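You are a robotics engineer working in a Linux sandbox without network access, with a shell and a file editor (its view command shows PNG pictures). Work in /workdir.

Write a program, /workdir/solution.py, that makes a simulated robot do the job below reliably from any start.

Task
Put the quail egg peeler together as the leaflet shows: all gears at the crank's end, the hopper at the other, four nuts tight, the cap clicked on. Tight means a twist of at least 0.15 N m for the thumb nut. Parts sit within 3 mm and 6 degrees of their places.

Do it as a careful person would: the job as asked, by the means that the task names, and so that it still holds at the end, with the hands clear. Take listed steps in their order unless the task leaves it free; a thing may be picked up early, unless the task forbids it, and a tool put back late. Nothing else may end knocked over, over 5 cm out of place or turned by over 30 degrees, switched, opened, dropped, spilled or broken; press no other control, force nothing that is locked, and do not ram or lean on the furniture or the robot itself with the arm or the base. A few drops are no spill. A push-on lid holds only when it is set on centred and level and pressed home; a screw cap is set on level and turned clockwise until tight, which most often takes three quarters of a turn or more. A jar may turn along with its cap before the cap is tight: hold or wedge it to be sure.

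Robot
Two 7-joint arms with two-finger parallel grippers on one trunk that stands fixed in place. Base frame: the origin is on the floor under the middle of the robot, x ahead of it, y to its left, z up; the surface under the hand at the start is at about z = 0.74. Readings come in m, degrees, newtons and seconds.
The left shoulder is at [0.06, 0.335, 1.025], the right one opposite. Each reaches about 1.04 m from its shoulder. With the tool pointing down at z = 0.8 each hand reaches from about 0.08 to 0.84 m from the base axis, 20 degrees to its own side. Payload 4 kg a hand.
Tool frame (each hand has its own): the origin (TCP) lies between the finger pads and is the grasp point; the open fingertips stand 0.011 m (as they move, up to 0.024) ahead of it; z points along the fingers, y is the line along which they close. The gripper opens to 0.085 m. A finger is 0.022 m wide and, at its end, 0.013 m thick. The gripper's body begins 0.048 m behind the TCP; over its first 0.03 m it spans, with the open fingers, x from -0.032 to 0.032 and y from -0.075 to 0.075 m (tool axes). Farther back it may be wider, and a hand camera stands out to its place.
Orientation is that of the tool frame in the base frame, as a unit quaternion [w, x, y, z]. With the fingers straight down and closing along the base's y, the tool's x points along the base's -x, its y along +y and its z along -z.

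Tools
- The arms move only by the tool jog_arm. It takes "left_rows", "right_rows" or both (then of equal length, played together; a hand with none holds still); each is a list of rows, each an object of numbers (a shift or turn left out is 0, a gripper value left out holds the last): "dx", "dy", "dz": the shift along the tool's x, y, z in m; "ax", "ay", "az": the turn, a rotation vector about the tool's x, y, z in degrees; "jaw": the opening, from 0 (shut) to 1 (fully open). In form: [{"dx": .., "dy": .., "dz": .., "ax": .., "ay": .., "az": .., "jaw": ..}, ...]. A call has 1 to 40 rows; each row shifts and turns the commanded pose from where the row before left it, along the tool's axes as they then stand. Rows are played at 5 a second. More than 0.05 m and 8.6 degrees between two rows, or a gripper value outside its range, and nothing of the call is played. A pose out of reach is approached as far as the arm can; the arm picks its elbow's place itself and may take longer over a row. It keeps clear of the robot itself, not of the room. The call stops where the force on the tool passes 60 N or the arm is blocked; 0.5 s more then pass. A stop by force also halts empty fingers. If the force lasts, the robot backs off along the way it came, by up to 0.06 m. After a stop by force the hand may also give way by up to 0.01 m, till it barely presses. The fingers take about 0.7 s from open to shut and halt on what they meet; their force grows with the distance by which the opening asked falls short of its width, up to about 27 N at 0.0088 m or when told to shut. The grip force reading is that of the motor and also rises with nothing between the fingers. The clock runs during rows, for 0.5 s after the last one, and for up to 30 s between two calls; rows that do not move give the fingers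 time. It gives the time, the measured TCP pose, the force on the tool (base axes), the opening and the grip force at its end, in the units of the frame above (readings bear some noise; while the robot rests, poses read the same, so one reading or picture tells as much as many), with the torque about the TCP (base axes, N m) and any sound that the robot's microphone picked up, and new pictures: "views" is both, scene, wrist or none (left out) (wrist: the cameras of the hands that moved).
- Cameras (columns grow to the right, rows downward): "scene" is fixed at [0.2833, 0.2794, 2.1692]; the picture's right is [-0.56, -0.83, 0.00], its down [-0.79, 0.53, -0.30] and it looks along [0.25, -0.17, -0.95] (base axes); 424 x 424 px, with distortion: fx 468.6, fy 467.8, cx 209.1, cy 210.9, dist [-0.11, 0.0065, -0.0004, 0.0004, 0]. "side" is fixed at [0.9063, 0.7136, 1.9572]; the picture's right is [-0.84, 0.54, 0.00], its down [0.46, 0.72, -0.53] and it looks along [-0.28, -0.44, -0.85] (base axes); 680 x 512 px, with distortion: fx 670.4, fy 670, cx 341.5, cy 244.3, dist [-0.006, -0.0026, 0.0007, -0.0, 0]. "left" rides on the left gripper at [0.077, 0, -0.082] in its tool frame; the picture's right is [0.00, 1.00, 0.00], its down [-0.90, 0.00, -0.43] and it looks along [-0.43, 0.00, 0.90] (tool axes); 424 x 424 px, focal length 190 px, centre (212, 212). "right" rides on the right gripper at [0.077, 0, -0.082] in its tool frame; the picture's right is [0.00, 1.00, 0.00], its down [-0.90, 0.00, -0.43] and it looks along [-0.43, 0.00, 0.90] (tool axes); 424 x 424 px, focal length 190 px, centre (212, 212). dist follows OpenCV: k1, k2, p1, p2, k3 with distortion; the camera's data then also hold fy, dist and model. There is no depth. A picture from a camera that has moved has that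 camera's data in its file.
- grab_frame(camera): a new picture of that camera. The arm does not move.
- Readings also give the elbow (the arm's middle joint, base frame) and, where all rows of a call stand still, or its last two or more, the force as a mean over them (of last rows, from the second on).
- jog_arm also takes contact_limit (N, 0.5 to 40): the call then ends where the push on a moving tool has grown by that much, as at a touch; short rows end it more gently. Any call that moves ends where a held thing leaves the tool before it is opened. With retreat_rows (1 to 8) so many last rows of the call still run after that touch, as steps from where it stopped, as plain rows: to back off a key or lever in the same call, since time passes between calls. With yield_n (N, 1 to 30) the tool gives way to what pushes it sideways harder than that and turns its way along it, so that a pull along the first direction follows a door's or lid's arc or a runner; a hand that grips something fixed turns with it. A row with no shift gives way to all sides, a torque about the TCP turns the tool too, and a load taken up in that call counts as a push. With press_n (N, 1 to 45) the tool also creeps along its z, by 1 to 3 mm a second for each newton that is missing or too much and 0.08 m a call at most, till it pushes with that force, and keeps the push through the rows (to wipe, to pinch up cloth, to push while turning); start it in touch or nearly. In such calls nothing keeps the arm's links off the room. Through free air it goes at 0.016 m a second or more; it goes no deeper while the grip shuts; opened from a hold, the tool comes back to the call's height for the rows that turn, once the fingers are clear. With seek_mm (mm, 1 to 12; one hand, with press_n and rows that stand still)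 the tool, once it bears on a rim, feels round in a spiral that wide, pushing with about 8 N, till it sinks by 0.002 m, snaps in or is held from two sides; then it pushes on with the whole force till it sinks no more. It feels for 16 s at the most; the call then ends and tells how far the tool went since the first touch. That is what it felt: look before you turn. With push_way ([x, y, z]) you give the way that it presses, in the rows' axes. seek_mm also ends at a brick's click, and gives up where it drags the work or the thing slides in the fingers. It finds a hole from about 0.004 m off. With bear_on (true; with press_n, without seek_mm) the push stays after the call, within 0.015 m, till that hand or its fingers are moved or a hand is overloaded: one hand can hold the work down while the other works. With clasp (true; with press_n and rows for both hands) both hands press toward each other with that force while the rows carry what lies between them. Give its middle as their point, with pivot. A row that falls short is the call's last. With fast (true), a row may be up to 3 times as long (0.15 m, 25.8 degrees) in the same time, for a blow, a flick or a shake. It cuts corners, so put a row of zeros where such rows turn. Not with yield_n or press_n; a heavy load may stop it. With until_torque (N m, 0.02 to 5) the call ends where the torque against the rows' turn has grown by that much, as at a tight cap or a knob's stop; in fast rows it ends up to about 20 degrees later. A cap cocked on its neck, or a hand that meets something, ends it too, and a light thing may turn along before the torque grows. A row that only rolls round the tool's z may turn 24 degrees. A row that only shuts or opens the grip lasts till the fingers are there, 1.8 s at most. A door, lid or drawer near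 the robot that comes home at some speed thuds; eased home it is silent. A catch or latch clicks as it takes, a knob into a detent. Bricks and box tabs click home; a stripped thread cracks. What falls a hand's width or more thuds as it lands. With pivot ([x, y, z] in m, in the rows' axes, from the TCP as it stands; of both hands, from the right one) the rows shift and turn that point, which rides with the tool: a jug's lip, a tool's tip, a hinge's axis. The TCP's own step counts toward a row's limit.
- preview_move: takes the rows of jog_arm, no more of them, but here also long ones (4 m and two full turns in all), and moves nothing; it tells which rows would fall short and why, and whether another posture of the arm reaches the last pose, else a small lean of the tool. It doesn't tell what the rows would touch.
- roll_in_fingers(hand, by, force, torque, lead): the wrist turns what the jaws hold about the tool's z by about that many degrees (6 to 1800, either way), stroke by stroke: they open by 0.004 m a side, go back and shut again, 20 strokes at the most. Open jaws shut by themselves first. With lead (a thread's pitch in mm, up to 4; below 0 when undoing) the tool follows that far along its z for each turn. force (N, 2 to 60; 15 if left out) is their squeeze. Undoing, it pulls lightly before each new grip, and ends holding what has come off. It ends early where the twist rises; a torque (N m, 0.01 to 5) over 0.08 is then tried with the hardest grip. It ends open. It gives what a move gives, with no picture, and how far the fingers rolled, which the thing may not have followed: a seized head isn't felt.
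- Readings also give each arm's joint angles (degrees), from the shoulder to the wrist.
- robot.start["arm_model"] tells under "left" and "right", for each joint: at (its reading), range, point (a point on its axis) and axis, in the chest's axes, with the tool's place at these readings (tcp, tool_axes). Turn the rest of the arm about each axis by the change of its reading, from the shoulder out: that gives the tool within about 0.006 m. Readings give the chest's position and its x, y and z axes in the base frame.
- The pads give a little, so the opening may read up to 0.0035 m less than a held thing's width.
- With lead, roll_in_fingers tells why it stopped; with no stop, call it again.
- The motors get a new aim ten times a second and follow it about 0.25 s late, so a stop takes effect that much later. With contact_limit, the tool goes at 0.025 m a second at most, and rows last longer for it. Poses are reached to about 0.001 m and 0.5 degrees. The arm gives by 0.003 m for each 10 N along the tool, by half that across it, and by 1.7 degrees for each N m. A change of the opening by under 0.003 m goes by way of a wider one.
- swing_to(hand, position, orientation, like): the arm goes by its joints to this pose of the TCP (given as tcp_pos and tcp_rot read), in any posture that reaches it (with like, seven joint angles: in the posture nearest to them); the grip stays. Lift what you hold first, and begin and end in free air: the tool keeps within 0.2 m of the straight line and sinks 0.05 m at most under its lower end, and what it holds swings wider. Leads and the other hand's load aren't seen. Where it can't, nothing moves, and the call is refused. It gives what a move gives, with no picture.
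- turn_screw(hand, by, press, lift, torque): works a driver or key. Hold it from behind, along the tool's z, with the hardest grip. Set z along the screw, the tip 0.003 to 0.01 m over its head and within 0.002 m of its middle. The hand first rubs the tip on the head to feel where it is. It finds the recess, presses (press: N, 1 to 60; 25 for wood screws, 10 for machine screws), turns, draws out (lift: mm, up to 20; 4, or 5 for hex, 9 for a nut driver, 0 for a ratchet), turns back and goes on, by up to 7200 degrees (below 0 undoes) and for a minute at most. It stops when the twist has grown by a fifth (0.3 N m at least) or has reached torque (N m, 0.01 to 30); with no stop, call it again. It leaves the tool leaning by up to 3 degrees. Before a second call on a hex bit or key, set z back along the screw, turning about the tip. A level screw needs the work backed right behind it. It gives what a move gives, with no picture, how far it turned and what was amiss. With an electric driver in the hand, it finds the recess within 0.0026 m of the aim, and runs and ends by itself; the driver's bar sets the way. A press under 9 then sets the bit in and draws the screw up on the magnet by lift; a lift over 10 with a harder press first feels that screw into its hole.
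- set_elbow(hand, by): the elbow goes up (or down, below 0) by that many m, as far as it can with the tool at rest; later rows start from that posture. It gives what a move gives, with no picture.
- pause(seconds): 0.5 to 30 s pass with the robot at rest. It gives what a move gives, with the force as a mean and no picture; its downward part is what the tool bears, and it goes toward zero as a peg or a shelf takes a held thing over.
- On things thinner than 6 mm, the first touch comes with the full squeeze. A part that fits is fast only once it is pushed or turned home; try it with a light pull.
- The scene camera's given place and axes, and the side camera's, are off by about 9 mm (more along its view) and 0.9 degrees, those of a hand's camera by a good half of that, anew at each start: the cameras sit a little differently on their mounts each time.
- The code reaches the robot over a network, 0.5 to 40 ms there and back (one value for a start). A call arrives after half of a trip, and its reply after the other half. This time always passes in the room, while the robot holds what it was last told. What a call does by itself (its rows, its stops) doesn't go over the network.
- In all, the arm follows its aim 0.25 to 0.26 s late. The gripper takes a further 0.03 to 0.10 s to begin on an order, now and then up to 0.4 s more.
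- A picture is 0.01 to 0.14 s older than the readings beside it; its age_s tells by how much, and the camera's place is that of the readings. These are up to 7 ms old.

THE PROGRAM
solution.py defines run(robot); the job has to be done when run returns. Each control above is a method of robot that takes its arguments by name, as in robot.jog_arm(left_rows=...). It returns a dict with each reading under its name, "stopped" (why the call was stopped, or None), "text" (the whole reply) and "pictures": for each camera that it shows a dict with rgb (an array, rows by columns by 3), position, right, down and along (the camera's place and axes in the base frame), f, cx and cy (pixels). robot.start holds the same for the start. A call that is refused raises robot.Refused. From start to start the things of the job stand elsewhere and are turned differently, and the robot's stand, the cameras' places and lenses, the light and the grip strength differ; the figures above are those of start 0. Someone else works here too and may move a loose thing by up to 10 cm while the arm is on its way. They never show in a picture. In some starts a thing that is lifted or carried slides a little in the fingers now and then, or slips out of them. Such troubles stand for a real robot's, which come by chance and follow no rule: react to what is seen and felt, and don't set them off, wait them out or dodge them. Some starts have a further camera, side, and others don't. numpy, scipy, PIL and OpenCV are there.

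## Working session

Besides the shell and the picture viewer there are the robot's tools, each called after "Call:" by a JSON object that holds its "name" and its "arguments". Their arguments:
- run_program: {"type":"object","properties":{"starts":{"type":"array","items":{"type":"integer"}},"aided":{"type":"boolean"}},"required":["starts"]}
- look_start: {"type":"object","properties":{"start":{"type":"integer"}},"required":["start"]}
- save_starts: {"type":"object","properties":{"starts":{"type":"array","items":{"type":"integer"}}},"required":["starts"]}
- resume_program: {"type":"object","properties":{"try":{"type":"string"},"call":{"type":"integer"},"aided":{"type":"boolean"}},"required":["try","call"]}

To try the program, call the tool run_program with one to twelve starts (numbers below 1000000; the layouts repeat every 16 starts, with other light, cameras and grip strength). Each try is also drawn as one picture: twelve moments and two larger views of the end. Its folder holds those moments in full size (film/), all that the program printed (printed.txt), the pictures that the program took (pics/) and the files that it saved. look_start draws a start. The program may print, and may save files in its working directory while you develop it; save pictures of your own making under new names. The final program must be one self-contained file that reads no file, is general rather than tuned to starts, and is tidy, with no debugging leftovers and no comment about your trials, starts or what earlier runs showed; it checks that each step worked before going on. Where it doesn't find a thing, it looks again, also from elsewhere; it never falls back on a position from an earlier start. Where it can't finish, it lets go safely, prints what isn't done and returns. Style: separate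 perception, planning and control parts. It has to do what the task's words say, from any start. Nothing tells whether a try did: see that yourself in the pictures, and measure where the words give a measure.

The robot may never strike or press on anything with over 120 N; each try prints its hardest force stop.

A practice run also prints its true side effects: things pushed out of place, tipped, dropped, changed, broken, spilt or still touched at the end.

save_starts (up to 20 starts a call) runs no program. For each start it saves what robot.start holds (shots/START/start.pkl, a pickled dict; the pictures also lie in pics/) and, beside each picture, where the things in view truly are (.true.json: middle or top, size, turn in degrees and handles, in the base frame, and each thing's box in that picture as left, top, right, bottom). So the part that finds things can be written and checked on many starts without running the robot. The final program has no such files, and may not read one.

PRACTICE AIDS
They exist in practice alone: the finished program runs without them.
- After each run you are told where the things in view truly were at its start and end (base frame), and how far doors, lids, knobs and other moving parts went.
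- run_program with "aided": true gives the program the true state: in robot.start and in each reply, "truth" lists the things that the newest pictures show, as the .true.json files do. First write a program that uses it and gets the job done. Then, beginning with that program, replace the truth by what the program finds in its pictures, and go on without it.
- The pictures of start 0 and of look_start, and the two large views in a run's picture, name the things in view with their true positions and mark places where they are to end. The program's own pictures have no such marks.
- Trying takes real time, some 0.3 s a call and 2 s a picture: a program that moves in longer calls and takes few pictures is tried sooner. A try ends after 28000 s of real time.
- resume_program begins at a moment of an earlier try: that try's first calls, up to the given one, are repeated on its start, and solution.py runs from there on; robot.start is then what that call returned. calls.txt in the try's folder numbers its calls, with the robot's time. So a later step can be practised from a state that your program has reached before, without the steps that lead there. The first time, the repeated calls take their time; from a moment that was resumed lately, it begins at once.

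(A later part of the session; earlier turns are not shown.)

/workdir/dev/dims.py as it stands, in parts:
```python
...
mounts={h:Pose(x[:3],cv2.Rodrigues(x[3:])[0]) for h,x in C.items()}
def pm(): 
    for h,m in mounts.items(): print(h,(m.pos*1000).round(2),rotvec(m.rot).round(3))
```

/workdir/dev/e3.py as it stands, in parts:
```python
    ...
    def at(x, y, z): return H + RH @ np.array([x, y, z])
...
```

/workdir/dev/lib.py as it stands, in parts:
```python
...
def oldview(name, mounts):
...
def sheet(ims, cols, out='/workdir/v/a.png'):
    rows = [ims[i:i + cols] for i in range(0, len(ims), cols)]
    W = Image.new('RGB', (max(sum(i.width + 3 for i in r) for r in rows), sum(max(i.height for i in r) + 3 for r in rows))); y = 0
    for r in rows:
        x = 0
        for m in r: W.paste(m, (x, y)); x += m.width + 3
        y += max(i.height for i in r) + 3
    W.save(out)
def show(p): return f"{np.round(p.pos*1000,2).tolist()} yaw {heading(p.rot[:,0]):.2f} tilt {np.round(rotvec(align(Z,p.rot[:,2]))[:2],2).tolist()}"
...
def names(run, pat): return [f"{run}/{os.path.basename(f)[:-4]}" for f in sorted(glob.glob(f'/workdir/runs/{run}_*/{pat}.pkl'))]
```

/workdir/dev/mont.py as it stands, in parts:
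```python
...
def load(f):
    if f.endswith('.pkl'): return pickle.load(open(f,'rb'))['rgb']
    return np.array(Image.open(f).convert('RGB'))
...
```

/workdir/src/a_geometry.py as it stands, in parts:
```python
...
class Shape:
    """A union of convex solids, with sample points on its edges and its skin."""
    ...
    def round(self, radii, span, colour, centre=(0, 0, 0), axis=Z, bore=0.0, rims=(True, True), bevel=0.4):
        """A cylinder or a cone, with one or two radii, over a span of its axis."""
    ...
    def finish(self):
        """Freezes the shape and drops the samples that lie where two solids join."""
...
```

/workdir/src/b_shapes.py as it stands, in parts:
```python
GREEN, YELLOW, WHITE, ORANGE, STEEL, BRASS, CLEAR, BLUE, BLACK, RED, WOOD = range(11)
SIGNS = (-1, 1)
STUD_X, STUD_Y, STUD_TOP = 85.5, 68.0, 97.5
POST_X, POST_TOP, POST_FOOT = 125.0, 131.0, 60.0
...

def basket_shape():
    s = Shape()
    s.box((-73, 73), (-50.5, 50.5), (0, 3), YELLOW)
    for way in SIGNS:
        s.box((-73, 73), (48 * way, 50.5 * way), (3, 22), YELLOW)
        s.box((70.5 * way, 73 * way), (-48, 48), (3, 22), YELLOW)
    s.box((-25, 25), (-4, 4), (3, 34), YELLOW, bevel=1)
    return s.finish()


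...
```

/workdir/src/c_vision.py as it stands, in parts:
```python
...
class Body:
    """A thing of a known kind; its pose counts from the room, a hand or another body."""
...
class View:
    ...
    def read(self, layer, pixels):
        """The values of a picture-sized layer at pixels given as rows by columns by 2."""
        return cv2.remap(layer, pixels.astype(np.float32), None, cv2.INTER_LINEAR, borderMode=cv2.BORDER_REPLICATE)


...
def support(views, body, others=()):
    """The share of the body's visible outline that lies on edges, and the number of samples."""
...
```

```bash
cd /workdir && cat dev/base.py dev/lib.py dev/dims.py dev/t3.py
```

```text
import math, time, pickle, os
import numpy as np
import cv2
from scipy.spatial.transform import Rotation as Rot

def quat_to_mat(q):
    return Rot.from_quat([q[1], q[2], q[3], q[0]]).as_matrix()
def mat_to_quat(R):
    x, y, z, w = Rot.from_matrix(R).as_quat()
    return [float(w), float(x), float(y), float(z)]
def rz(d): return Rot.from_euler('z', d, degrees=True).as_matrix()
def ry(d): return Rot.from_euler('y', d, degrees=True).as_matrix()
def rx(d): return Rot.from_euler('x', d, degrees=True).as_matrix()
DOWN = np.diag([-1., 1., -1.])
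def down(yaw=0.): return rz(yaw) @ DOWN
CAM_P = np.array([0.077, 0, -0.082])
CAM_R = np.array([[0, 1, 0], [-0.9025, 0, -0.4306], [-0.4306, 0, 0.9025]]).T

class Bot:
    def __init__(s, robot):
        s.r = robot; s.last = robot.start; s.n = 0
    def pose(s, h):
        return np.array(s.last[h + '_tcp_pos']), quat_to_mat(s.last[h + '_tcp_rot'])
    def rows(s, p0, R0, p1, R1, step=0.04, astep=8., jaw=None):
        rv = Rot.from_matrix(R0.T @ R1).as_rotvec()
        n = max(1, math.ceil(np.linalg.norm(p1 - p0) / step), math.ceil(np.degrees(np.linalg.norm(rv)) / astep))
        out = []; R = R0
        for i in range(n):
            d = R.T @ (p1 - p0) / n; a = np.degrees(rv) / n
            row = dict(dx=float(d[0]), dy=float(d[1]), dz=float(d[2]), ax=float(a[0]), ay=float(a[1]), az=float(a[2]))
            if jaw is not None: row['jaw'] = float(jaw)
            out.append(row); R = R @ Rot.from_rotvec(rv / n).as_matrix()
        return out
    def jog(s, h, rows, **kw):
        for i in range(0, len(rows), 40):
            s.last = s.r.jog_arm(**{h + '_rows': rows[i:i + 40]}, **kw)
            if s.last['stopped']: print('stopped', s.last['stopped']); break
        return s.last
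    def move(s, h, p, R=None, step=0.04, astep=8., jaw=None, **kw):
        p0, R0 = s.pose(h)
        if R is None: R = R0
        return s.jog(h, s.rows(p0, R0, np.array(p, float), R, step, astep, jaw), **kw)
    def err(s, h, p, R):
        p0, R0 = s.pose(h)
        return np.round((p0 - p) * 1000, 2), np.round(np.degrees(Rot.from_matrix(R0 @ R.T).as_rotvec()), 2)
    def snap(s, cam, name):
        r = s.r.grab_frame(camera=cam)
        pic = dict(r['pictures'][cam]); pic['reply'] = {k: v for k, v in s.last.items() if k not in ('pictures',)}
        pickle.dump(pic, open(name + '.pkl', 'wb'))
        return pic
    def cam_to(s, h, c, R, **kw):
        return s.move(h, np.array(c) - R @ CAM_P, R, **kw)
    def yaw(s, h):
        R = s.pose(h)[1]
        y = math.degrees(math.atan2(-R[0, 1], R[1, 1]))
        j7 = s.last[h + '_joint angles'][6]
        return y + 360 * round(((141 - j7 if h == 'left' else j7 - 141) - y) / 360)
    def go(s, h, p, yaw, pitch=0., step=0.04, jaw=None, settle=True):
        p = np.array(p, float)
        y0 = s.yaw(h); p0, R0 = s.pose(h)
        n = max(1, math.ceil(abs(yaw - y0) / 120)); rows = []
        pa, Ra = p0, R0
        for i in range(1, n + 1):
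            pb = p0 + (p - p0) * i / n; Rb = rz(y0 + (yaw - y0) * i / n) @ ry(-pitch) @ DOWN
            rows += s.rows(pa, Ra, pb, Rb, step, 8., jaw); pa, Ra = pb, Rb
        s.jog(h, rows + [dict(dx=0.)] * 2)
        e = s.err(h, p, Rb)
        if np.abs(e[0]).max() > 3: print('miss', h, p.round(3), yaw, pitch, e, s.last[h + '_joint angles'])
    def look(s, h, t, dist, yaw, pitch=0., name=None, jaw=None):
        R = rz(yaw) @ ry(-pitch) @ DOWN
        c = np.array(t) - R @ CAM_R[:, 2] * dist
        s.go(h, c - R @ CAM_P, yaw, pitch, jaw=jaw)
        s.n += 1
        return s.snap(h, f'{name}_{s.n:03d}')
import glob, pickle, sys, os, time
from PIL import Image, ImageDraw
for f in sorted(glob.glob('/workdir/src/[a-z]_*.py')):
    exec(compile(open(f).read(), f, 'exec'), globals())
def quat(q): return Rotation.from_quat([q[1], q[2], q[3], q[0]]).as_matrix()
CAM_IN_TOOL = Pose([0.077, 0, -0.082], Rotation.from_matrix(np.array([[0, 1, 0], [-0.9025, 0, -0.4306], [-0.4306, 0, 0.9025]]).T).as_matrix())
def oldview(name, mounts):
    run, n = name.split('/'); p = pickle.load(open(glob.glob(f'/workdir/runs/{run}_*/{n}.pkl')[0], 'rb'))
    k = int(n.split('_')[1]); hand = 'left' if (k < 32 if run == '004' else k < 14) else 'right'
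    r = p['reply']
    if hand + '_tcp_pos' in r:
        tools = {hand: Pose(r[hand + '_tcp_pos'], quat(r[hand + '_tcp_rot']))}; w = {hand: max(r[hand + '_width'], 0)}
    else:
        u, _, vt = np.linalg.svd(np.c_[p['right'], p['down'], p['along']])
        tools = {hand: Pose(p['position'], u @ vt) @ CAM_IN_TOOL.inv()}; w = {hand: .085}
    v = View(p, hand, tools, w, mounts); v.name = name; v.rgb = p['rgb']; return v
def draw(view, bodies, others=(), s=4, crop=True, pad=15, edges=True):
    rgb = getattr(view, 'rgb', None)
    if rgb is None: rgb = view.image.clip(0, 255).astype(np.uint8)
    pts = []
    for b in bodies:
        t = Trace(view, b, list(bodies) + list(others))
        if not len(t): continue
        t.search(2); m, w, _ = t.errors(1.0)
        pts += [(p, n, mm, ww, r) for p, n, mm, ww, r in zip(t.pixels, t.normals, m, w, t.rim)]
    x0 = y0 = 0; x1 = y1 = 424
    if crop is True and pts:
        P = np.array([p[0] for p in pts]); x0, y0 = np.maximum(P.min(0) - pad, 0).astype(int); x1, y1 = np.minimum(P.max(0) + pad, 424).astype(int)
    elif isinstance(crop, tuple): x0, y0, x1, y1 = crop
    if s > 20: s = s / max(x1 - x0, y1 - y0)
    im = Image.fromarray(rgb[y0:y1, x0:x1]).resize((int((x1 - x0) * s), int((y1 - y0) * s)), Image.BICUBIC); d = ImageDraw.Draw(im)
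    for p, n, m, w, r in pts if edges else []:
        q = (p - [x0, y0] + .5) * s; t = np.array([n[1], -n[0]]) * max(2, s * .6)
        d.line([tuple(q - t), tuple(q + t)], fill=((255, 0, 255) if r else (0, 90, 255)) if w > .15 else (255, 0, 0))
    d.text((3, 3), getattr(view, 'name', ''), fill=(255, 255, 0))
    return im
def sheet(ims, cols, out='/workdir/v/a.png'):
    rows = [ims[i:i + cols] for i in range(0, len(ims), cols)]
    W = Image.new('RGB', (max(sum(i.width + 3 for i in r) for r in rows), sum(max(i.height for i in r) + 3 for r in rows))); y = 0
    for r in rows:
        x = 0
        for m in r: W.paste(m, (x, y)); x += m.width + 3
        y += max(i.height for i in r) + 3
    W.save(out)
def show(p): return f"{np.round(p.pos*1000,2).tolist()} yaw {heading(p.rot[:,0]):.2f} tilt {np.round(rotvec(align(Z,p.rot[:,2]))[:2],2).tolist()}"
def faces(views, body, others=()):
    """per solid and face: how far the pictures say that it lies farther out (mm)"""
    keys = {}; rows = []
    sh = body.shape
    for v in views:
        t = Trace(v, body, others)
        if not len(t): continue
        t.search(2.5); m, w, local = t.errors(1.0)
        rate = np.c_[t.normals, -(t.normals * local[:, :2]).sum(1) / local[:, 2]] * v.focal / local[:, 2:]
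        g = rate @ v.camera.rot.T @ body.place(v.tools).rot * MM
        for i in range(len(t)):
            k = t.solid[i]; C = sh.corners[k]; lo, hi = C.min(0), C.max(0); mid = (lo + hi) / 2; p = t.points[i]; e = []
            if len(C) == 24:
                a = sh.hulls[k][-2, :3]; ai = int(np.abs(a).argmax()); d = p - mid; d[ai] = 0
                e.append(((k, 'r', round(np.linalg.norm(d) / MM / 2) * 2 if np.linalg.norm(d) < .75 * (hi - lo)[ai - 1] / 2 else 'out'), g[i] @ unit(d)))
                if abs(t.tangents[i] @ a) < .5: s = p[ai] > mid[ai]; e.append(((k, 'xyz'[ai], round((hi if s else lo)[ai] / MM, 1)), g[i, ai]))
            else:
                for ai in range(3):
                    if abs(t.tangents[i, ai]) < .1: s = p[ai] > mid[ai]; e.append(((k, 'xyz'[ai], round((hi if s else lo)[ai] / MM, 1)), g[i, ai]))
            rows.append((e, m[i], w[i]))
            for kk, _ in e: keys.setdefault(kk, len(keys))
    A = np.zeros((len(rows), len(keys)))
    for i, (e, m, w) in enumerate(rows):
        for kk, c in e: A[i, keys[kk]] = c
    b = np.array([r[1] for r in rows]); w = np.array([r[2] for r in rows])
    N = A.T @ (A * w[:, None]) + np.eye(len(keys)) * .1; x = np.linalg.solve(N, A.T @ (w * b)); sd = np.sqrt(np.diag(np.linalg.inv(N)))
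    out = {}
    for kk, j in keys.items():
        if sd[j] < .5: out.setdefault(kk[0], []).append(f"{kk[1]}{kk[2]}:{x[j]:+.2f}")
    for k in sorted(out): print('  ', k, ' '.join(sorted(out[k])))
def names(run, pat): return [f"{run}/{os.path.basename(f)[:-4]}" for f in sorted(glob.glob(f'/workdir/runs/{run}_*/{pat}.pkl'))]
exec(open('/workdir/dev/lib.py').read())
from scipy.spatial import cKDTree
from types import SimpleNamespace as NS
def fitdims(make, D, views, bodies, slack, others=(), its=(3,3,2,2,1.5), mount=None, fixed=()):
    D=dict(D); keys=[k for k in D if k not in fixed]; D0=dict(D)
    for reach in its:
        sh=make(NS(**D))
        for b in bodies: b.shape=sh
        fit(views,bodies,[slack]*len(bodies),others,reaches=(reach,),mount_slack=mount)
        alt=[make(NS(**{**D,k:D[k]+.02})) for k in keys]
        T=[]
        for bi,b in enumerate(bodies):
          for v in views:
            t=Trace(v,b,list(others)+list(bodies))
            if not len(t): continue
            t.search(reach); m,w,local=t.errors(reach*.5)
            rate=np.c_[t.normals,-(t.normals*local[:,:2]).sum(1)/local[:,2]]*v.focal/local[:,2:]
            gw=rate@v.camera.rot.T; g=gw@b.pose.rot; eye=b.place(v.tools).inv()(v.camera.pos); J=[]
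            for a in alt:
                P=a.outline(eye)[0]; dd,i=cKDTree(P).query(t.points)
                J.append(np.where(dd<1e-4,((P[i]-t.points)*g).sum(1)/.02,0))
            Jp=np.zeros((len(t),6*len(bodies))); Jp[:,6*bi:6*bi+6]=np.c_[gw*MM,np.cross((t.points-sh.middle)@b.pose.rot.T,gw)*math.radians(1)]
            T.append((np.c_[np.array(J).T,Jp],m,w))
        J,m,w=[np.concatenate(c) for c in zip(*T)]
        pr=np.r_[np.full(len(keys),.25),np.tile(1/np.array(slack)**2,len(bodies))]
        N=J.T@(J*w[:,None])+np.diag(pr); x=np.linalg.solve(N,J.T@(w*m))
        for k,d in zip(keys,x): D[k]+=d*1.4
    sd=np.sqrt(np.diag(np.linalg.inv(N)))
    print(' '.join(f"{k}={D[k]:.2f}({D0[k]}|{s:.2f})" for k,s in zip(keys,sd)))
    for b in bodies: b.shape=make(NS(**D)); print('   ',b.kind,show(b.pose),np.round(support(views,b,others),3))
    return D
C=pickle.load(open('/workdir/dev/cal_start0.pkl','rb'))
mounts={h:Pose(x[:3],cv2.Rodrigues(x[3:])[0]) for h,x in C.items()}
def pm(): 
    for h,m in mounts.items(): print(h,(m.pos*1000).round(2),rotvec(m.rot).round(3))
exec(open('/workdir/dev/dims.py').read())
def make(d):
    s = Shape()
    s.box((-d.xo, d.xo), (-d.yo, d.yo), (d.z0, 12), GREEN)
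    for sx in SIGNS:
        s.box((-d.xo, d.xo), (d.yi * sx, d.yo * sx), (12, d.rim), GREEN)
        s.box((d.xi * sx, d.xo * sx), (-d.yi, d.yi), (12, d.rim), GREEN)
        s.box((-d.lx, d.lx), (d.li * sx, d.lo * sx), (d.l0, d.l1), GREEN)
        for sy in SIGNS:
            for a,b in ((d.r0,d.r1),(d.r2,d.r3)):
                s.box((a * sx, b * sx), (d.ry * sy, d.yi * sy), (12, d.rz), GREEN)
            s.box((d.b0 * sx, d.b1 * sx), (d.b2 * sy, d.b3 * sy), (d.bz0, d.bz), GREEN, bevel=d.bb)
            s.round(d.fr, (0, d.fz), BLACK, (d.sx * sx, d.sy * sy, 0),rims=(True,False))
            s.round(d.sr, (48, d.st), STEEL, (d.sx * sx, d.sy * sy, 0), rims=(False, True), bevel=d.sb)
    s.box((d.p0, d.p1), (-d.py, d.py), (d.pz0, d.pz), GREEN, bevel=d.pb)
    s.round(d.pr, (60, d.pt), STEEL, (d.px, 0, 0), rims=(False, True), bevel=d.ptb)
    return s.finish()
D=dict(xo=109,yo=56,z0=8,yi=52.8,rim=48,xi=106,lx=68,li=57.5,lo=60.7,l0=42,l1=55,r0=74.5,r1=77.8,r2=92.9,r3=96,ry=46.6,rz=48,b0=75,b1=96,b2=57,b3=78,bz0=3,bz=48,bb=2,fr=12.5,fz=3,sx=85.5,sy=68,sr=2.9,st=97.5,sb=.8,p0=109.5,p1=140.5,py=17,pz0=8,pz=60,pb=2,pr=4,pt=131,px=125,ptb=1)
VL=[oldview(n,mounts) for n in names('004','hous*')+names('005','hin*')+['005/gear_009','005/cap_013','005/hopper_011']]
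VR=[oldview(n,mounts) for n in names('005','hous*')]
H=Body('housing',at(628.3,60.5,740,-112.46))
D=fitdims(make,D,VL,[H],(5,5,.01,.01,.01,3))
D=fitdims(make,D,VL+VR,[H],(5,5,.01,.01,.01,3),mount=(5,5,5,1,1,1),its=(2,2,1.5,1.5));pm()
pickle.dump(mounts,open('/workdir/dev/mounts0.pkl','wb'))
sheet([draw(VL[k],[H],s=960) for k in (1,11,13,18)],2)
```

```bash
cd /workdir && ls v pics start0/pics && cat dev/mont.py && cat v/truth.txt | head -40 && python - <<'E'
import pickle
s=pickle.load(open('shots/0/start.pkl','rb'))
print(s.keys()); print(s['text'])
E
```

```text
pics:

start0/pics:
000_left.json
000_left.png
000_right.json
000_right.png
000_scene.json
000_scene.png
000_side.json
000_side.png

v:
a.png
b.png
scenes.png
truth.txt
import sys,pickle,numpy as np,cv2,os
from PIL import Image, ImageDraw
def load(f):
    if f.endswith('.pkl'): return pickle.load(open(f,'rb'))['rgb']
    return np.array(Image.open(f).convert('RGB'))
def mont(files,out,cols=2,scale=2,rot=True,crop=None):
    ims=[]
    for f in files:
        a=load(f)
        if crop: a=a[crop[1]:crop[3],crop[0]:crop[2]]
        if rot: a=a[::-1,::-1]
        im=Image.fromarray(np.ascontiguousarray(a)); im=im.resize((int(im.width*scale),int(im.height*scale)),Image.LANCZOS)
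        ImageDraw.Draw(im).text((3,3),os.path.basename(f),fill=(255,255,0))
        ims.append(im)
    w=max(i.width for i in ims);h=max(i.height for i in ims)
    W=Image.new('RGB',(w*cols,h*((len(ims)+cols-1)//cols)))
    for i,m in enumerate(ims): W.paste(m,(w*(i%cols),h*(i//cols)))
    W.save(out)
if __name__=='__main__':
    import argparse
    p=argparse.ArgumentParser();p.add_argument('files',nargs='+');p.add_argument('-o',default='/workdir/v/a.png');p.add_argument('-c',type=int,default=2);p.add_argument('-s',type=float,default=2);p.add_argument('-r',action='store_true');p.add_argument('--crop',type=int,nargs=4)
    a=p.parse_args();mont(a.files,a.o,a.c,a.s,a.r,a.crop)
start 0 ['scene', 'right', 'left', 'side'] [0.5261, 0.1355, 1.018] [0.4695, -0.2737, 1.0699] [-0.0, 0.0001, 1.0247]
    bearing plate [0.778, -0.189, 0.781] [0.103, 0.012, 0.066] -89.0 0 [0.748, 0.814] 
    bearing plate [0.781, -0.313, 0.781] [0.103, 0.012, 0.066] -89.0 0 [0.748, 0.814] 
    clamp bar [0.542, -0.256, 0.76] [0.156, 0.018, 0.008] -89.0 0 [0.756, 0.764] 
    clamp bar [0.586, -0.255, 0.76] [0.156, 0.018, 0.008] -89.0 0 [0.756, 0.764] 
    crank [0.462, 0.405, 0.767] [0.072, 0.021, 0.038] -45.0 0 [0.748, 0.786] 
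    crown gear [0.64, 0.245, 0.772] [0.052, 0.052, 0.048] -90.0 0 [0.748, 0.796] 
    egg hopper [0.74, 0.245, 0.771] [0.058, 0.058, 0.047] -90.0 0 [0.748, 0.795] 
    feed worm [0.724, -0.255, 0.766] [0.198, 0.026, 0.026] -89.0 11 [0.75, 0.781] 
    peeler hood [0.725, 0.376, 0.782] [0.147, 0.112, 0.068] -90.0 0 [0.748, 0.816] 
    peeler housing [0.623, 0.045, 0.806] [0.25, 0.161, 0.132] -112.0 0 [0.74, 0.872] 
    rubber roller [0.632, -0.257, 0.766] [0.198, 0.026, 0.026] -89.0 11 [0.75, 0.781] 
    rubber roller [0.678, -0.256, 0.766] [0.198, 0.026, 0.026] -89.0 11 [0.75, 0.781] 
    shell basket [0.583, 0.376, 0.765] [0.146, 0.101, 0.034] -90.0 0 [0.748, 0.782] 
    thumb nut [0.454, -0.09, 0.747] [0.024, 0.023, 0.014] 12.0 0 [0.74, 0.754] 
    thumb nut [0.474, -0.246, 0.755] [0.024, 0.023, 0.014] -160.0 0 [0.748, 0.762] 
    thumb nut [0.495, -0.287, 0.755] [0.024, 0.023, 0.014] -89.0 0 [0.748, 0.762] 
start 1 ['scene', 'right', 'left', 'side'] [0.4408, 0.1303, 1.0765] [0.4573, -0.2935, 1.0763] [-0.0001, -0.0, 1.0248]
    bearing plate [0.717, -0.22, 0.781] [0.103, 0.012, 0.066] -88.0 0 [0.748, 0.814] 
    bearing plate [0.72, -0.344, 0.781] [0.103, 0.012, 0.066] -88.0 0 [0.748, 0.814] 
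    clamp bar [0.482, -0.288, 0.76] [0.156, 0.018, 0.008] -88.0 0 [0.756, 0.764] 
    clamp bar [0.526, -0.287, 0.76] [0.156, 0.018, 0.008] -88.0 0 [0.756, 0.764] 
    crank [0.41, 0.366, 0.767] [0.072, 0.021, 0.038] -14.0 0 [0.748, 0.786] 
    crown gear [0.573, 0.166, 0.772] [0.052, 0.052, 0.048] -2.0 0 [0.748, 0.796] 
    egg hopper [0.684, 0.191, 0.771] [0.058, 0.058, 0.047] -93.0 0 [0.748, 0.795] 
    feed worm [0.663, -0.286, 0.766] [0.198, 0.026, 0.026] -88.0 11 [0.75, 0.781] 
    peeler hood [0.675, 0.323, 0.782] [0.147, 0.112, 0.068] -93.0 0 [0.748, 0.816] 
    peeler housing [0.611, -0.006, 0.806] [0.25, 0.161, 0.132] 88.0 0 [0.74, 0.872] 
    rubber roller [0.571, -0.289, 0.766] [0.198, 0.026, 0.026] -88.0 11 [0.75, 0.781] 
    rubber roller [0.617, -0.288, 0.766] [0.198, 0.026, 0.026] -88.0 11 [0.75, 0.781] 
    shell basket [0.531, 0.296, 0.765] [0.146, 0.101, 0.034] -76.0 0 [0.748, 0.782] 
    thumb nut [0.41, -0.31, 0.755] [0.024, 0.023, 0.014] 65.0 0 [0.748, 0.762] 
    thumb nut [0.433, -0.26, 0.755] [0.024, 0.023, 0.014] -88.0 0 [0.748, 0.762] 
    thumb nut [0.434, -0.219, 0.755] [0.024, 0.023, 0.014] 137.0 0 [0.748, 0.762] 
start 2 ['scene', 'right', 'left', 'side'] [0.4994, 0.2149, 1.0078] [0.5116, -0.1832, 1.0151] [-0.0002, 0.0001, 1.0249]
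    bearing plate [0.771, -0.201, 0.781] [0.103, 0.012, 0.066] -90.0 0 [0.748, 0.814] 
    bearing plate [0.773, -0.077, 0.781] [0.103, 0.012, 0.066] -90.0 0 [0.748, 0.814] 
    clamp bar [0.535, -0.137, 0.76] [0.156, 0.018, 0.008] -90.0 0 [0.756, 0.764] 
    clamp bar [0.579, -0.137, 0.76] [0.156, 0.018, 0.008] -90.0 0 [0.756, 0.764] 
    crank [0.476, 0.496, 0.767] [0.072, 0.021, 0.038] -84.0 0 [0.748, 0.786] 
dict_keys(['stopped', 'text', 'time_s', 'left_tcp_pos', 'left_tcp_rot', 'left_ft_force', 'left_wrist_torque', 'left_width', 'left_grip_force', 'left_joint angles', 'left_elbow', 'right_tcp_pos', 'right_tcp_rot', 'right_ft_force', 'right_wrist_torque', 'right_width', 'right_grip_force', 'right_joint angles', 'right_elbow', 'chest position', 'chest axes', 'pictures', 'arm_model'])
time_s: 0.0
left_tcp_pos: [0.5261, 0.1355, 1.018]
left_tcp_rot: [0.0, 0.0, 1.0, 0.0]
left_ft_force: [-0.1, 0.1, 1.0]
left_wrist_torque: [0.01, 0.0, 0.0]
left_width: 0.0852
left_grip_force: 0.1
left_joint angles: [0.9, 33.3, -38.9, 73.4, 20.5, 80.2, 141.5]
left_elbow: [0.2865, 0.3351, 1.3806]
right_tcp_pos: [0.4695, -0.2737, 1.0699]
right_tcp_rot: [0.0, 0.0, 1.0, 0.0]
right_ft_force: [0.1, -1.1, -0.2]
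right_wrist_torque: [-0.02, -0.01, -0.05]
right_width: 0.0852
right_grip_force: 0.1
right_joint angles: [-38.1, 32.5, -78.1, 84.0, 31.8, 88.7, 141.3]
right_elbow: [0.226, -0.4765, 1.3841]
chest position: [-0.0, 0.0001, 1.0247]
chest axes: [[1.0, 0.0004, 0.0], [-0.0004, 1.0, 0.0], [0.0, 0.0, 1.0]]
```

View /workdir/start0/pics/000_side.png

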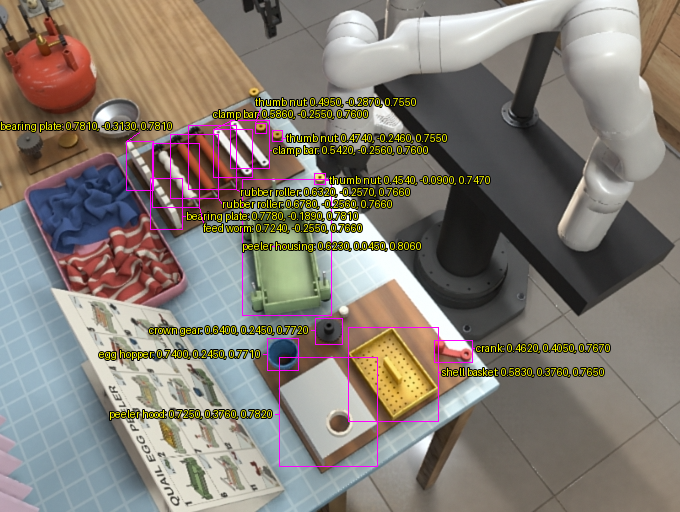

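```bash
cd /workdir && ls runs/003_start0 runs/003_start0/pics runs/004_start0 | head -120; cat runs/005_start0/printed.txt | tail -5; head -5 runs/005_start0/calls.txt
```

```text
runs/003_start0:
calls.txt
film
film.png
leaf_10_17.pkl
leaf_10_25.pkl
leaf_10_33.pkl
leaf_10_40.pkl
leaf_10_9.pkl
leaf_17_17.pkl
leaf_17_25.pkl
leaf_17_33.pkl
leaf_17_40.pkl
leaf_17_9.pkl
leaf_26_17.pkl
leaf_26_25.pkl
leaf_26_33.pkl
leaf_26_40.pkl
leaf_26_9.pkl
pics
printed.txt
solution.py

runs/003_start0/pics:
000_left.json
000_left.png
000_right.json
000_right.png
000_scene.json
000_scene.png
000_side.json
000_side.png
002_left.json
002_left.png
004_left.json
004_left.png
007_left.json
007_left.png
009_left.json
009_left.png
011_left.json
011_left.png
014_left.json
014_left.png
016_left.json
016_left.png
018_left.json
018_left.png
020_left.json
020_left.png
023_left.json
023_left.png
025_left.json
025_left.png
027_left.json
027_left.png
029_left.json
029_left.png
032_left.json
032_left.png
034_left.json
034_left.png

runs/004_start0:
bar_036.pkl
bar_037.pkl
bar_038.pkl
bar_039.pkl
basket_020.pkl
basket_021.pkl
basket_022.pkl
basket_023.pkl
calls.txt
crank_016.pkl
crank_017.pkl
crank_018.pkl
crank_019.pkl
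film
film.png
gear_012.pkl
gear_013.pkl
gear_014.pkl
gear_015.pkl
hood_024.pkl
hood_025.pkl
hood_026.pkl
hood_027.pkl
hopper_028.pkl
hopper_029.pkl
hopper_030.pkl
hopper_031.pkl
hous_001.pkl
hous_002.pkl
hous_003.pkl
hous_004.pkl
hous_005.pkl
hous_006.pkl
hous_007.pkl
hous_008.pkl
hous_009.pkl
hous_010.pkl
hous_011.pkl
nut_032.pkl
nut_033.pkl
nut_034.pkl
nut_035.pkl
pics
plate_044.pkl
plate_045.pkl
plate_046.pkl
plate_047.pkl
printed.txt
roll_040.pkl
roll_041.pkl
roll_042.pkl
roll_043.pkl
solution.py
miss left [0.723 0.027 0.92 ] -21.91336168598902 0 (array([  0. ,   0.4, -11. ]), array([-1.48, -3.45, -0.23])) [23.2, 73.5, -36.9, 5.3, 36.2, 98.4, 175.6]
miss left [0.42 0.4  0.92] 10 45 (array([ 28.6, -24.7,   0.5]), array([ 0.12,  8.49, -3.66])) [57.7, 51.1, 111.3, 145.0, 89.7, -67.3, 96.7]
miss left [0.42 0.4  0.8 ] 10 45 (array([ 28.6, -24.5, 119.3]), array([ 0.17,  8.6 , -3.51])) [52.8, 62.1, 118.7, 144.9, 91.6, -82.7, 95.9]
miss right [ 0.76  -0.189  0.92 ] 0.17600925567601425 0 (array([ 0.2, -0.1, -3.3]), array([ 0.35, -1.72,  0.05])) [11.2, 70.7, 0.2, 7.8, -0.1, 99.8, 168.9]
miss right [0.631 0.064 0.935] -292 -20 (array([-10.01, -24.94, -12.15]), array([ 1.153e+01, -4.900e+00, -1.000e-02])) [34.6, 70.5, -8.6, 7.9, 12.6, 107.8, -146.8]
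1 2.4 s jog_arm
2 3.9 s jog_arm
3 6.6 s jog_arm
4 8.3 s jog_arm
5 8.3 s grab_frame
```

```bash
cd /workdir && python dev/mont.py runs/003_start0/leaf_17_9.pkl runs/003_start0/leaf_17_17.pkl runs/003_start0/leaf_17_25.pkl runs/003_start0/leaf_17_33.pkl -r -s 1.8
```

```text
(no output)
```

View /workdir/v/a.png

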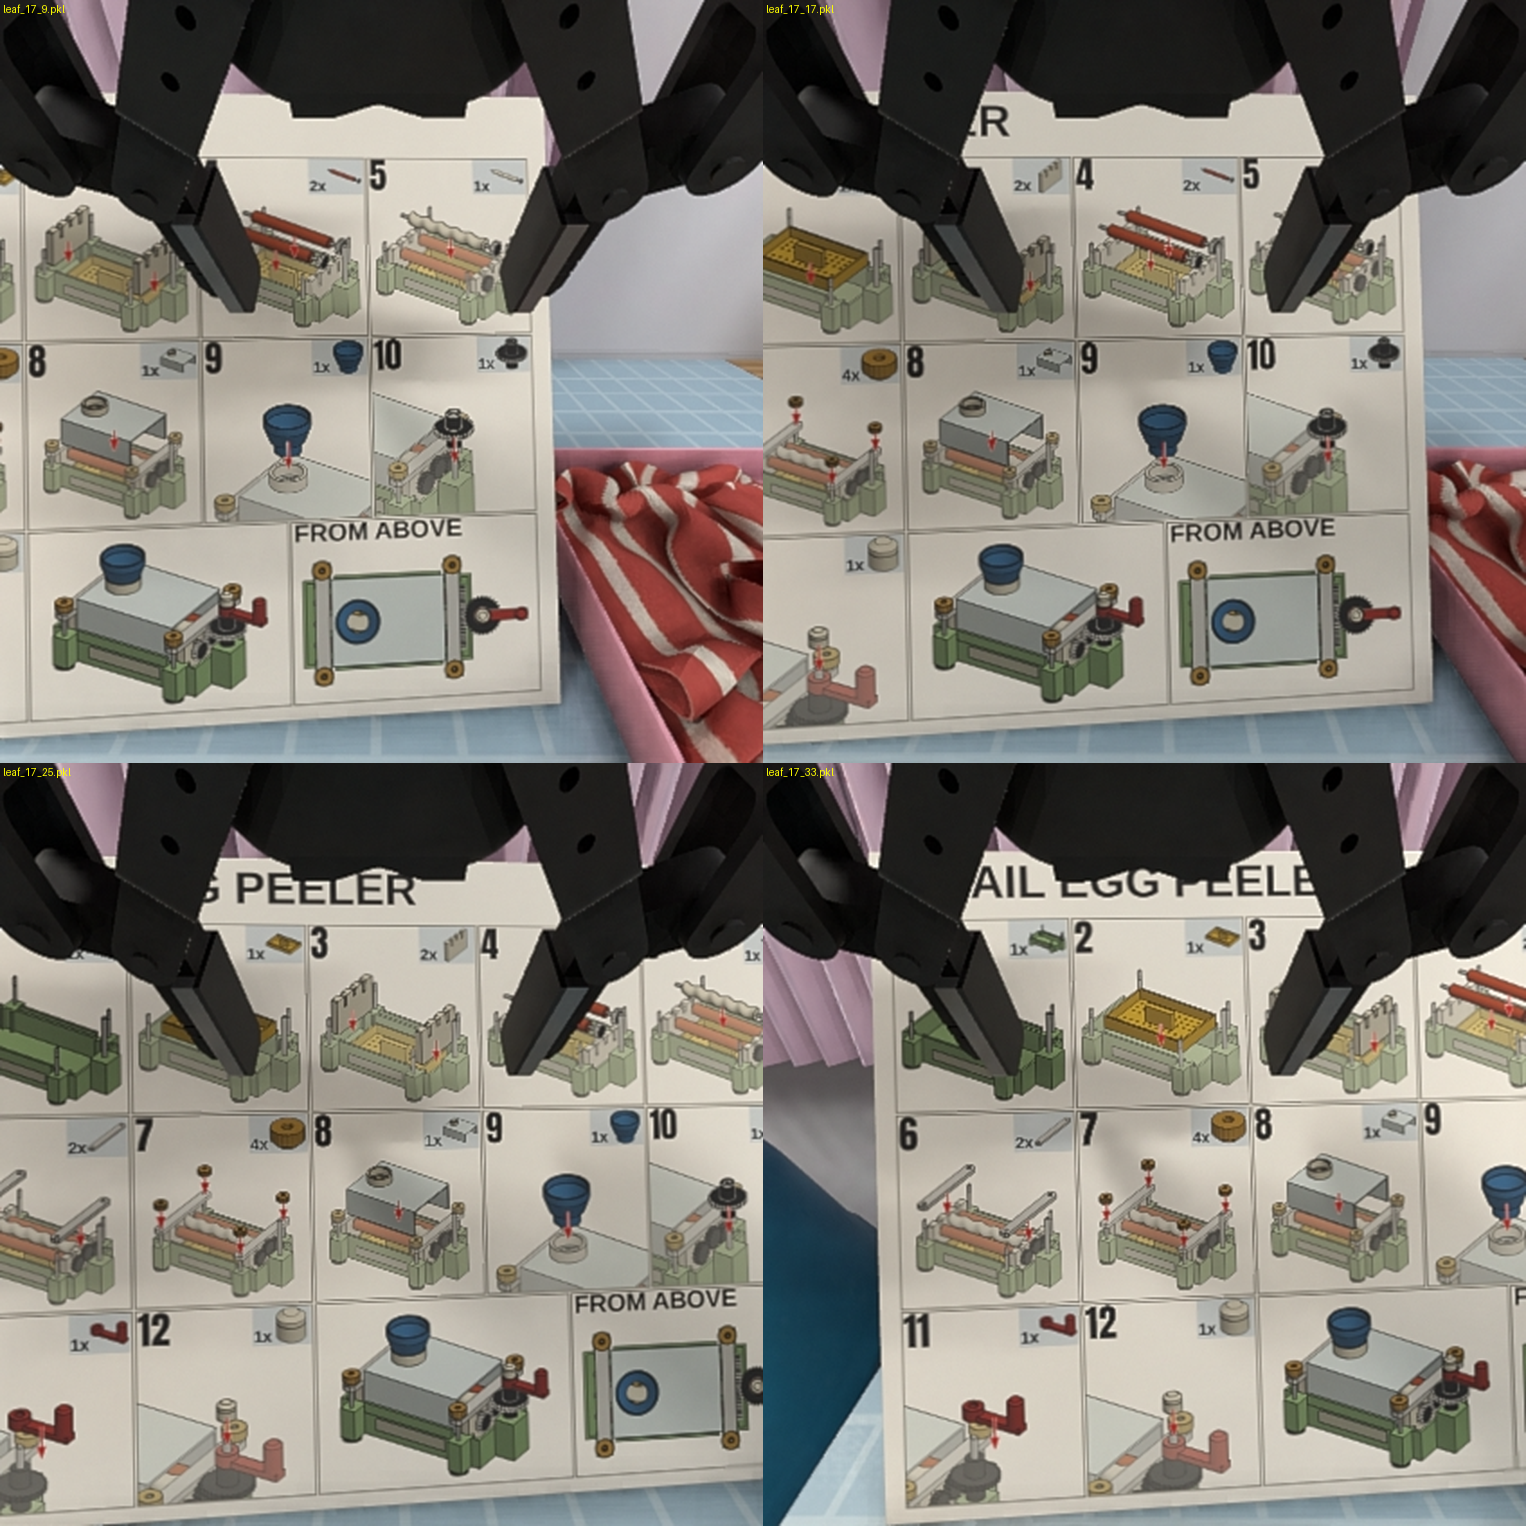

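```bash
cd /workdir && python - <<'E'
s=open('src/b_shapes.py').read()
a=s.index('STUD_X, STUD_Y'); b=s.index('def basket_shape')
s=s[:a]+'''STUD_X, STUD_Y, STUD_TOP = 85.0, 68.0, 98.0
POST_X, POST_TOP, POST_FOOT = 124.0, 132.0, 60.0
FLOOR, RIM = 12.0, 48.0


def housing_shape():
    s = Shape()
    s.box((-110, 110), (-56, 56), (8, FLOOR), GREEN)
    for sx in SIGNS:
        s.box((-110, 110), (52 * sx, 55.8 * sx), (FLOOR, RIM), GREEN)
        s.box((106 * sx, 110 * sx), (-52, 52), (FLOOR, RIM), GREEN)
        s.box((-70, 70), (57.3 * sx, 61 * sx), (40, 54.5), GREEN)
        for sy in SIGNS:
            for rib in (76.5, 93.5):
                s.box(((rib - 2) * sx, (rib + 2) * sx), (46.2 * sy, 52 * sy), (FLOOR, RIM), GREEN)
            s.box((74 * sx, 96 * sx), (56 * sy, 78 * sy), (3.6, RIM), GREEN, bevel=3)
            s.round(12.9, (0, 3.6), BLACK, (STUD_X * sx, STUD_Y * sy, 0), rims=(True, False))
            s.round(2.85, (RIM, STUD_TOP), STEEL, (STUD_X * sx, STUD_Y * sy, 0), rims=(False, True), bevel=1.8)
    s.box((110, 140), (-18, 18), (4, POST_FOOT), GREEN, bevel=3.5)
    s.round(3.9, (POST_FOOT, POST_TOP), STEEL, (POST_X, 0, 0), rims=(False, True), bevel=2.2)
    return s.finish()


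'''+s[b:]
open('src/b_shapes.py','w').write(s)
E
cat > dev/t4.py <<'E'
exec(open('/workdir/dev/dims.py').read())
mounts.update(pickle.load(open('/workdir/dev/mounts0.pkl','rb')))
VL=[oldview(n,mounts) for n in names('004','hous*')+names('005','hin*')]
VR=[oldview(n,mounts) for n in names('005','hous*')]
H=Body('housing',at(628.3,60.5,740,-112.46))
for V in (VL,VR,VL+VR):
    t=time.time()
    fit(V,[H],[(5,5,.01,.01,.01,3)],reaches=(3,2,2,1.5),mount_slack=(5,5,5,1,1,1)); pm(); print(show(H.pose),support(V,H),time.time()-t)
pickle.dump(mounts,open('/workdir/dev/mounts0.pkl','wb'))
ims=[Image.fromarray(oldview(n,mounts).rgb[::-1,::-1].copy()).crop((62,124,362,424)).resize((600,600),Image.LANCZOS) for n in ['004/plate_044','005/plate_027','005/roll_023','005/bar_019','005/roll_032','005/nut_015']]
sheet(ims,3)
E
python dev/t4.py
```

```text
left [-0.77 -0.98 -2.84] [0.078 0.207 0.031]
right [-1.96  2.87  3.09] [0.65  1.129 0.213]
[628.21, 60.34, 740.0] yaw -112.47 tilt [-0.0, 0.0] (np.float64(0.8663289847779495), np.float64(9870.800000000001)) 2.14599347114563
left [-0.77 -0.98 -2.84] [0.078 0.207 0.031]
right [1.44 1.25 3.54] [0.362 0.649 0.256]
[629.57, 59.47, 740.0] yaw -112.60 tilt [-0.0, 0.0] (np.float64(0.894435905057099), np.float64(4227.400000000001)) 0.8666360378265381
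left [-0.75 -0.99 -2.85] [0.082 0.199 0.059]
right [3.81 2.56 3.41] [ 0.527 -0.018  0.478]
[628.3, 60.3, 740.0] yaw -112.51 tilt [-0.0, 0.01] (np.float64(0.8151771205715845), np.float64(14096.000000000004)) 3.379377841949463
```

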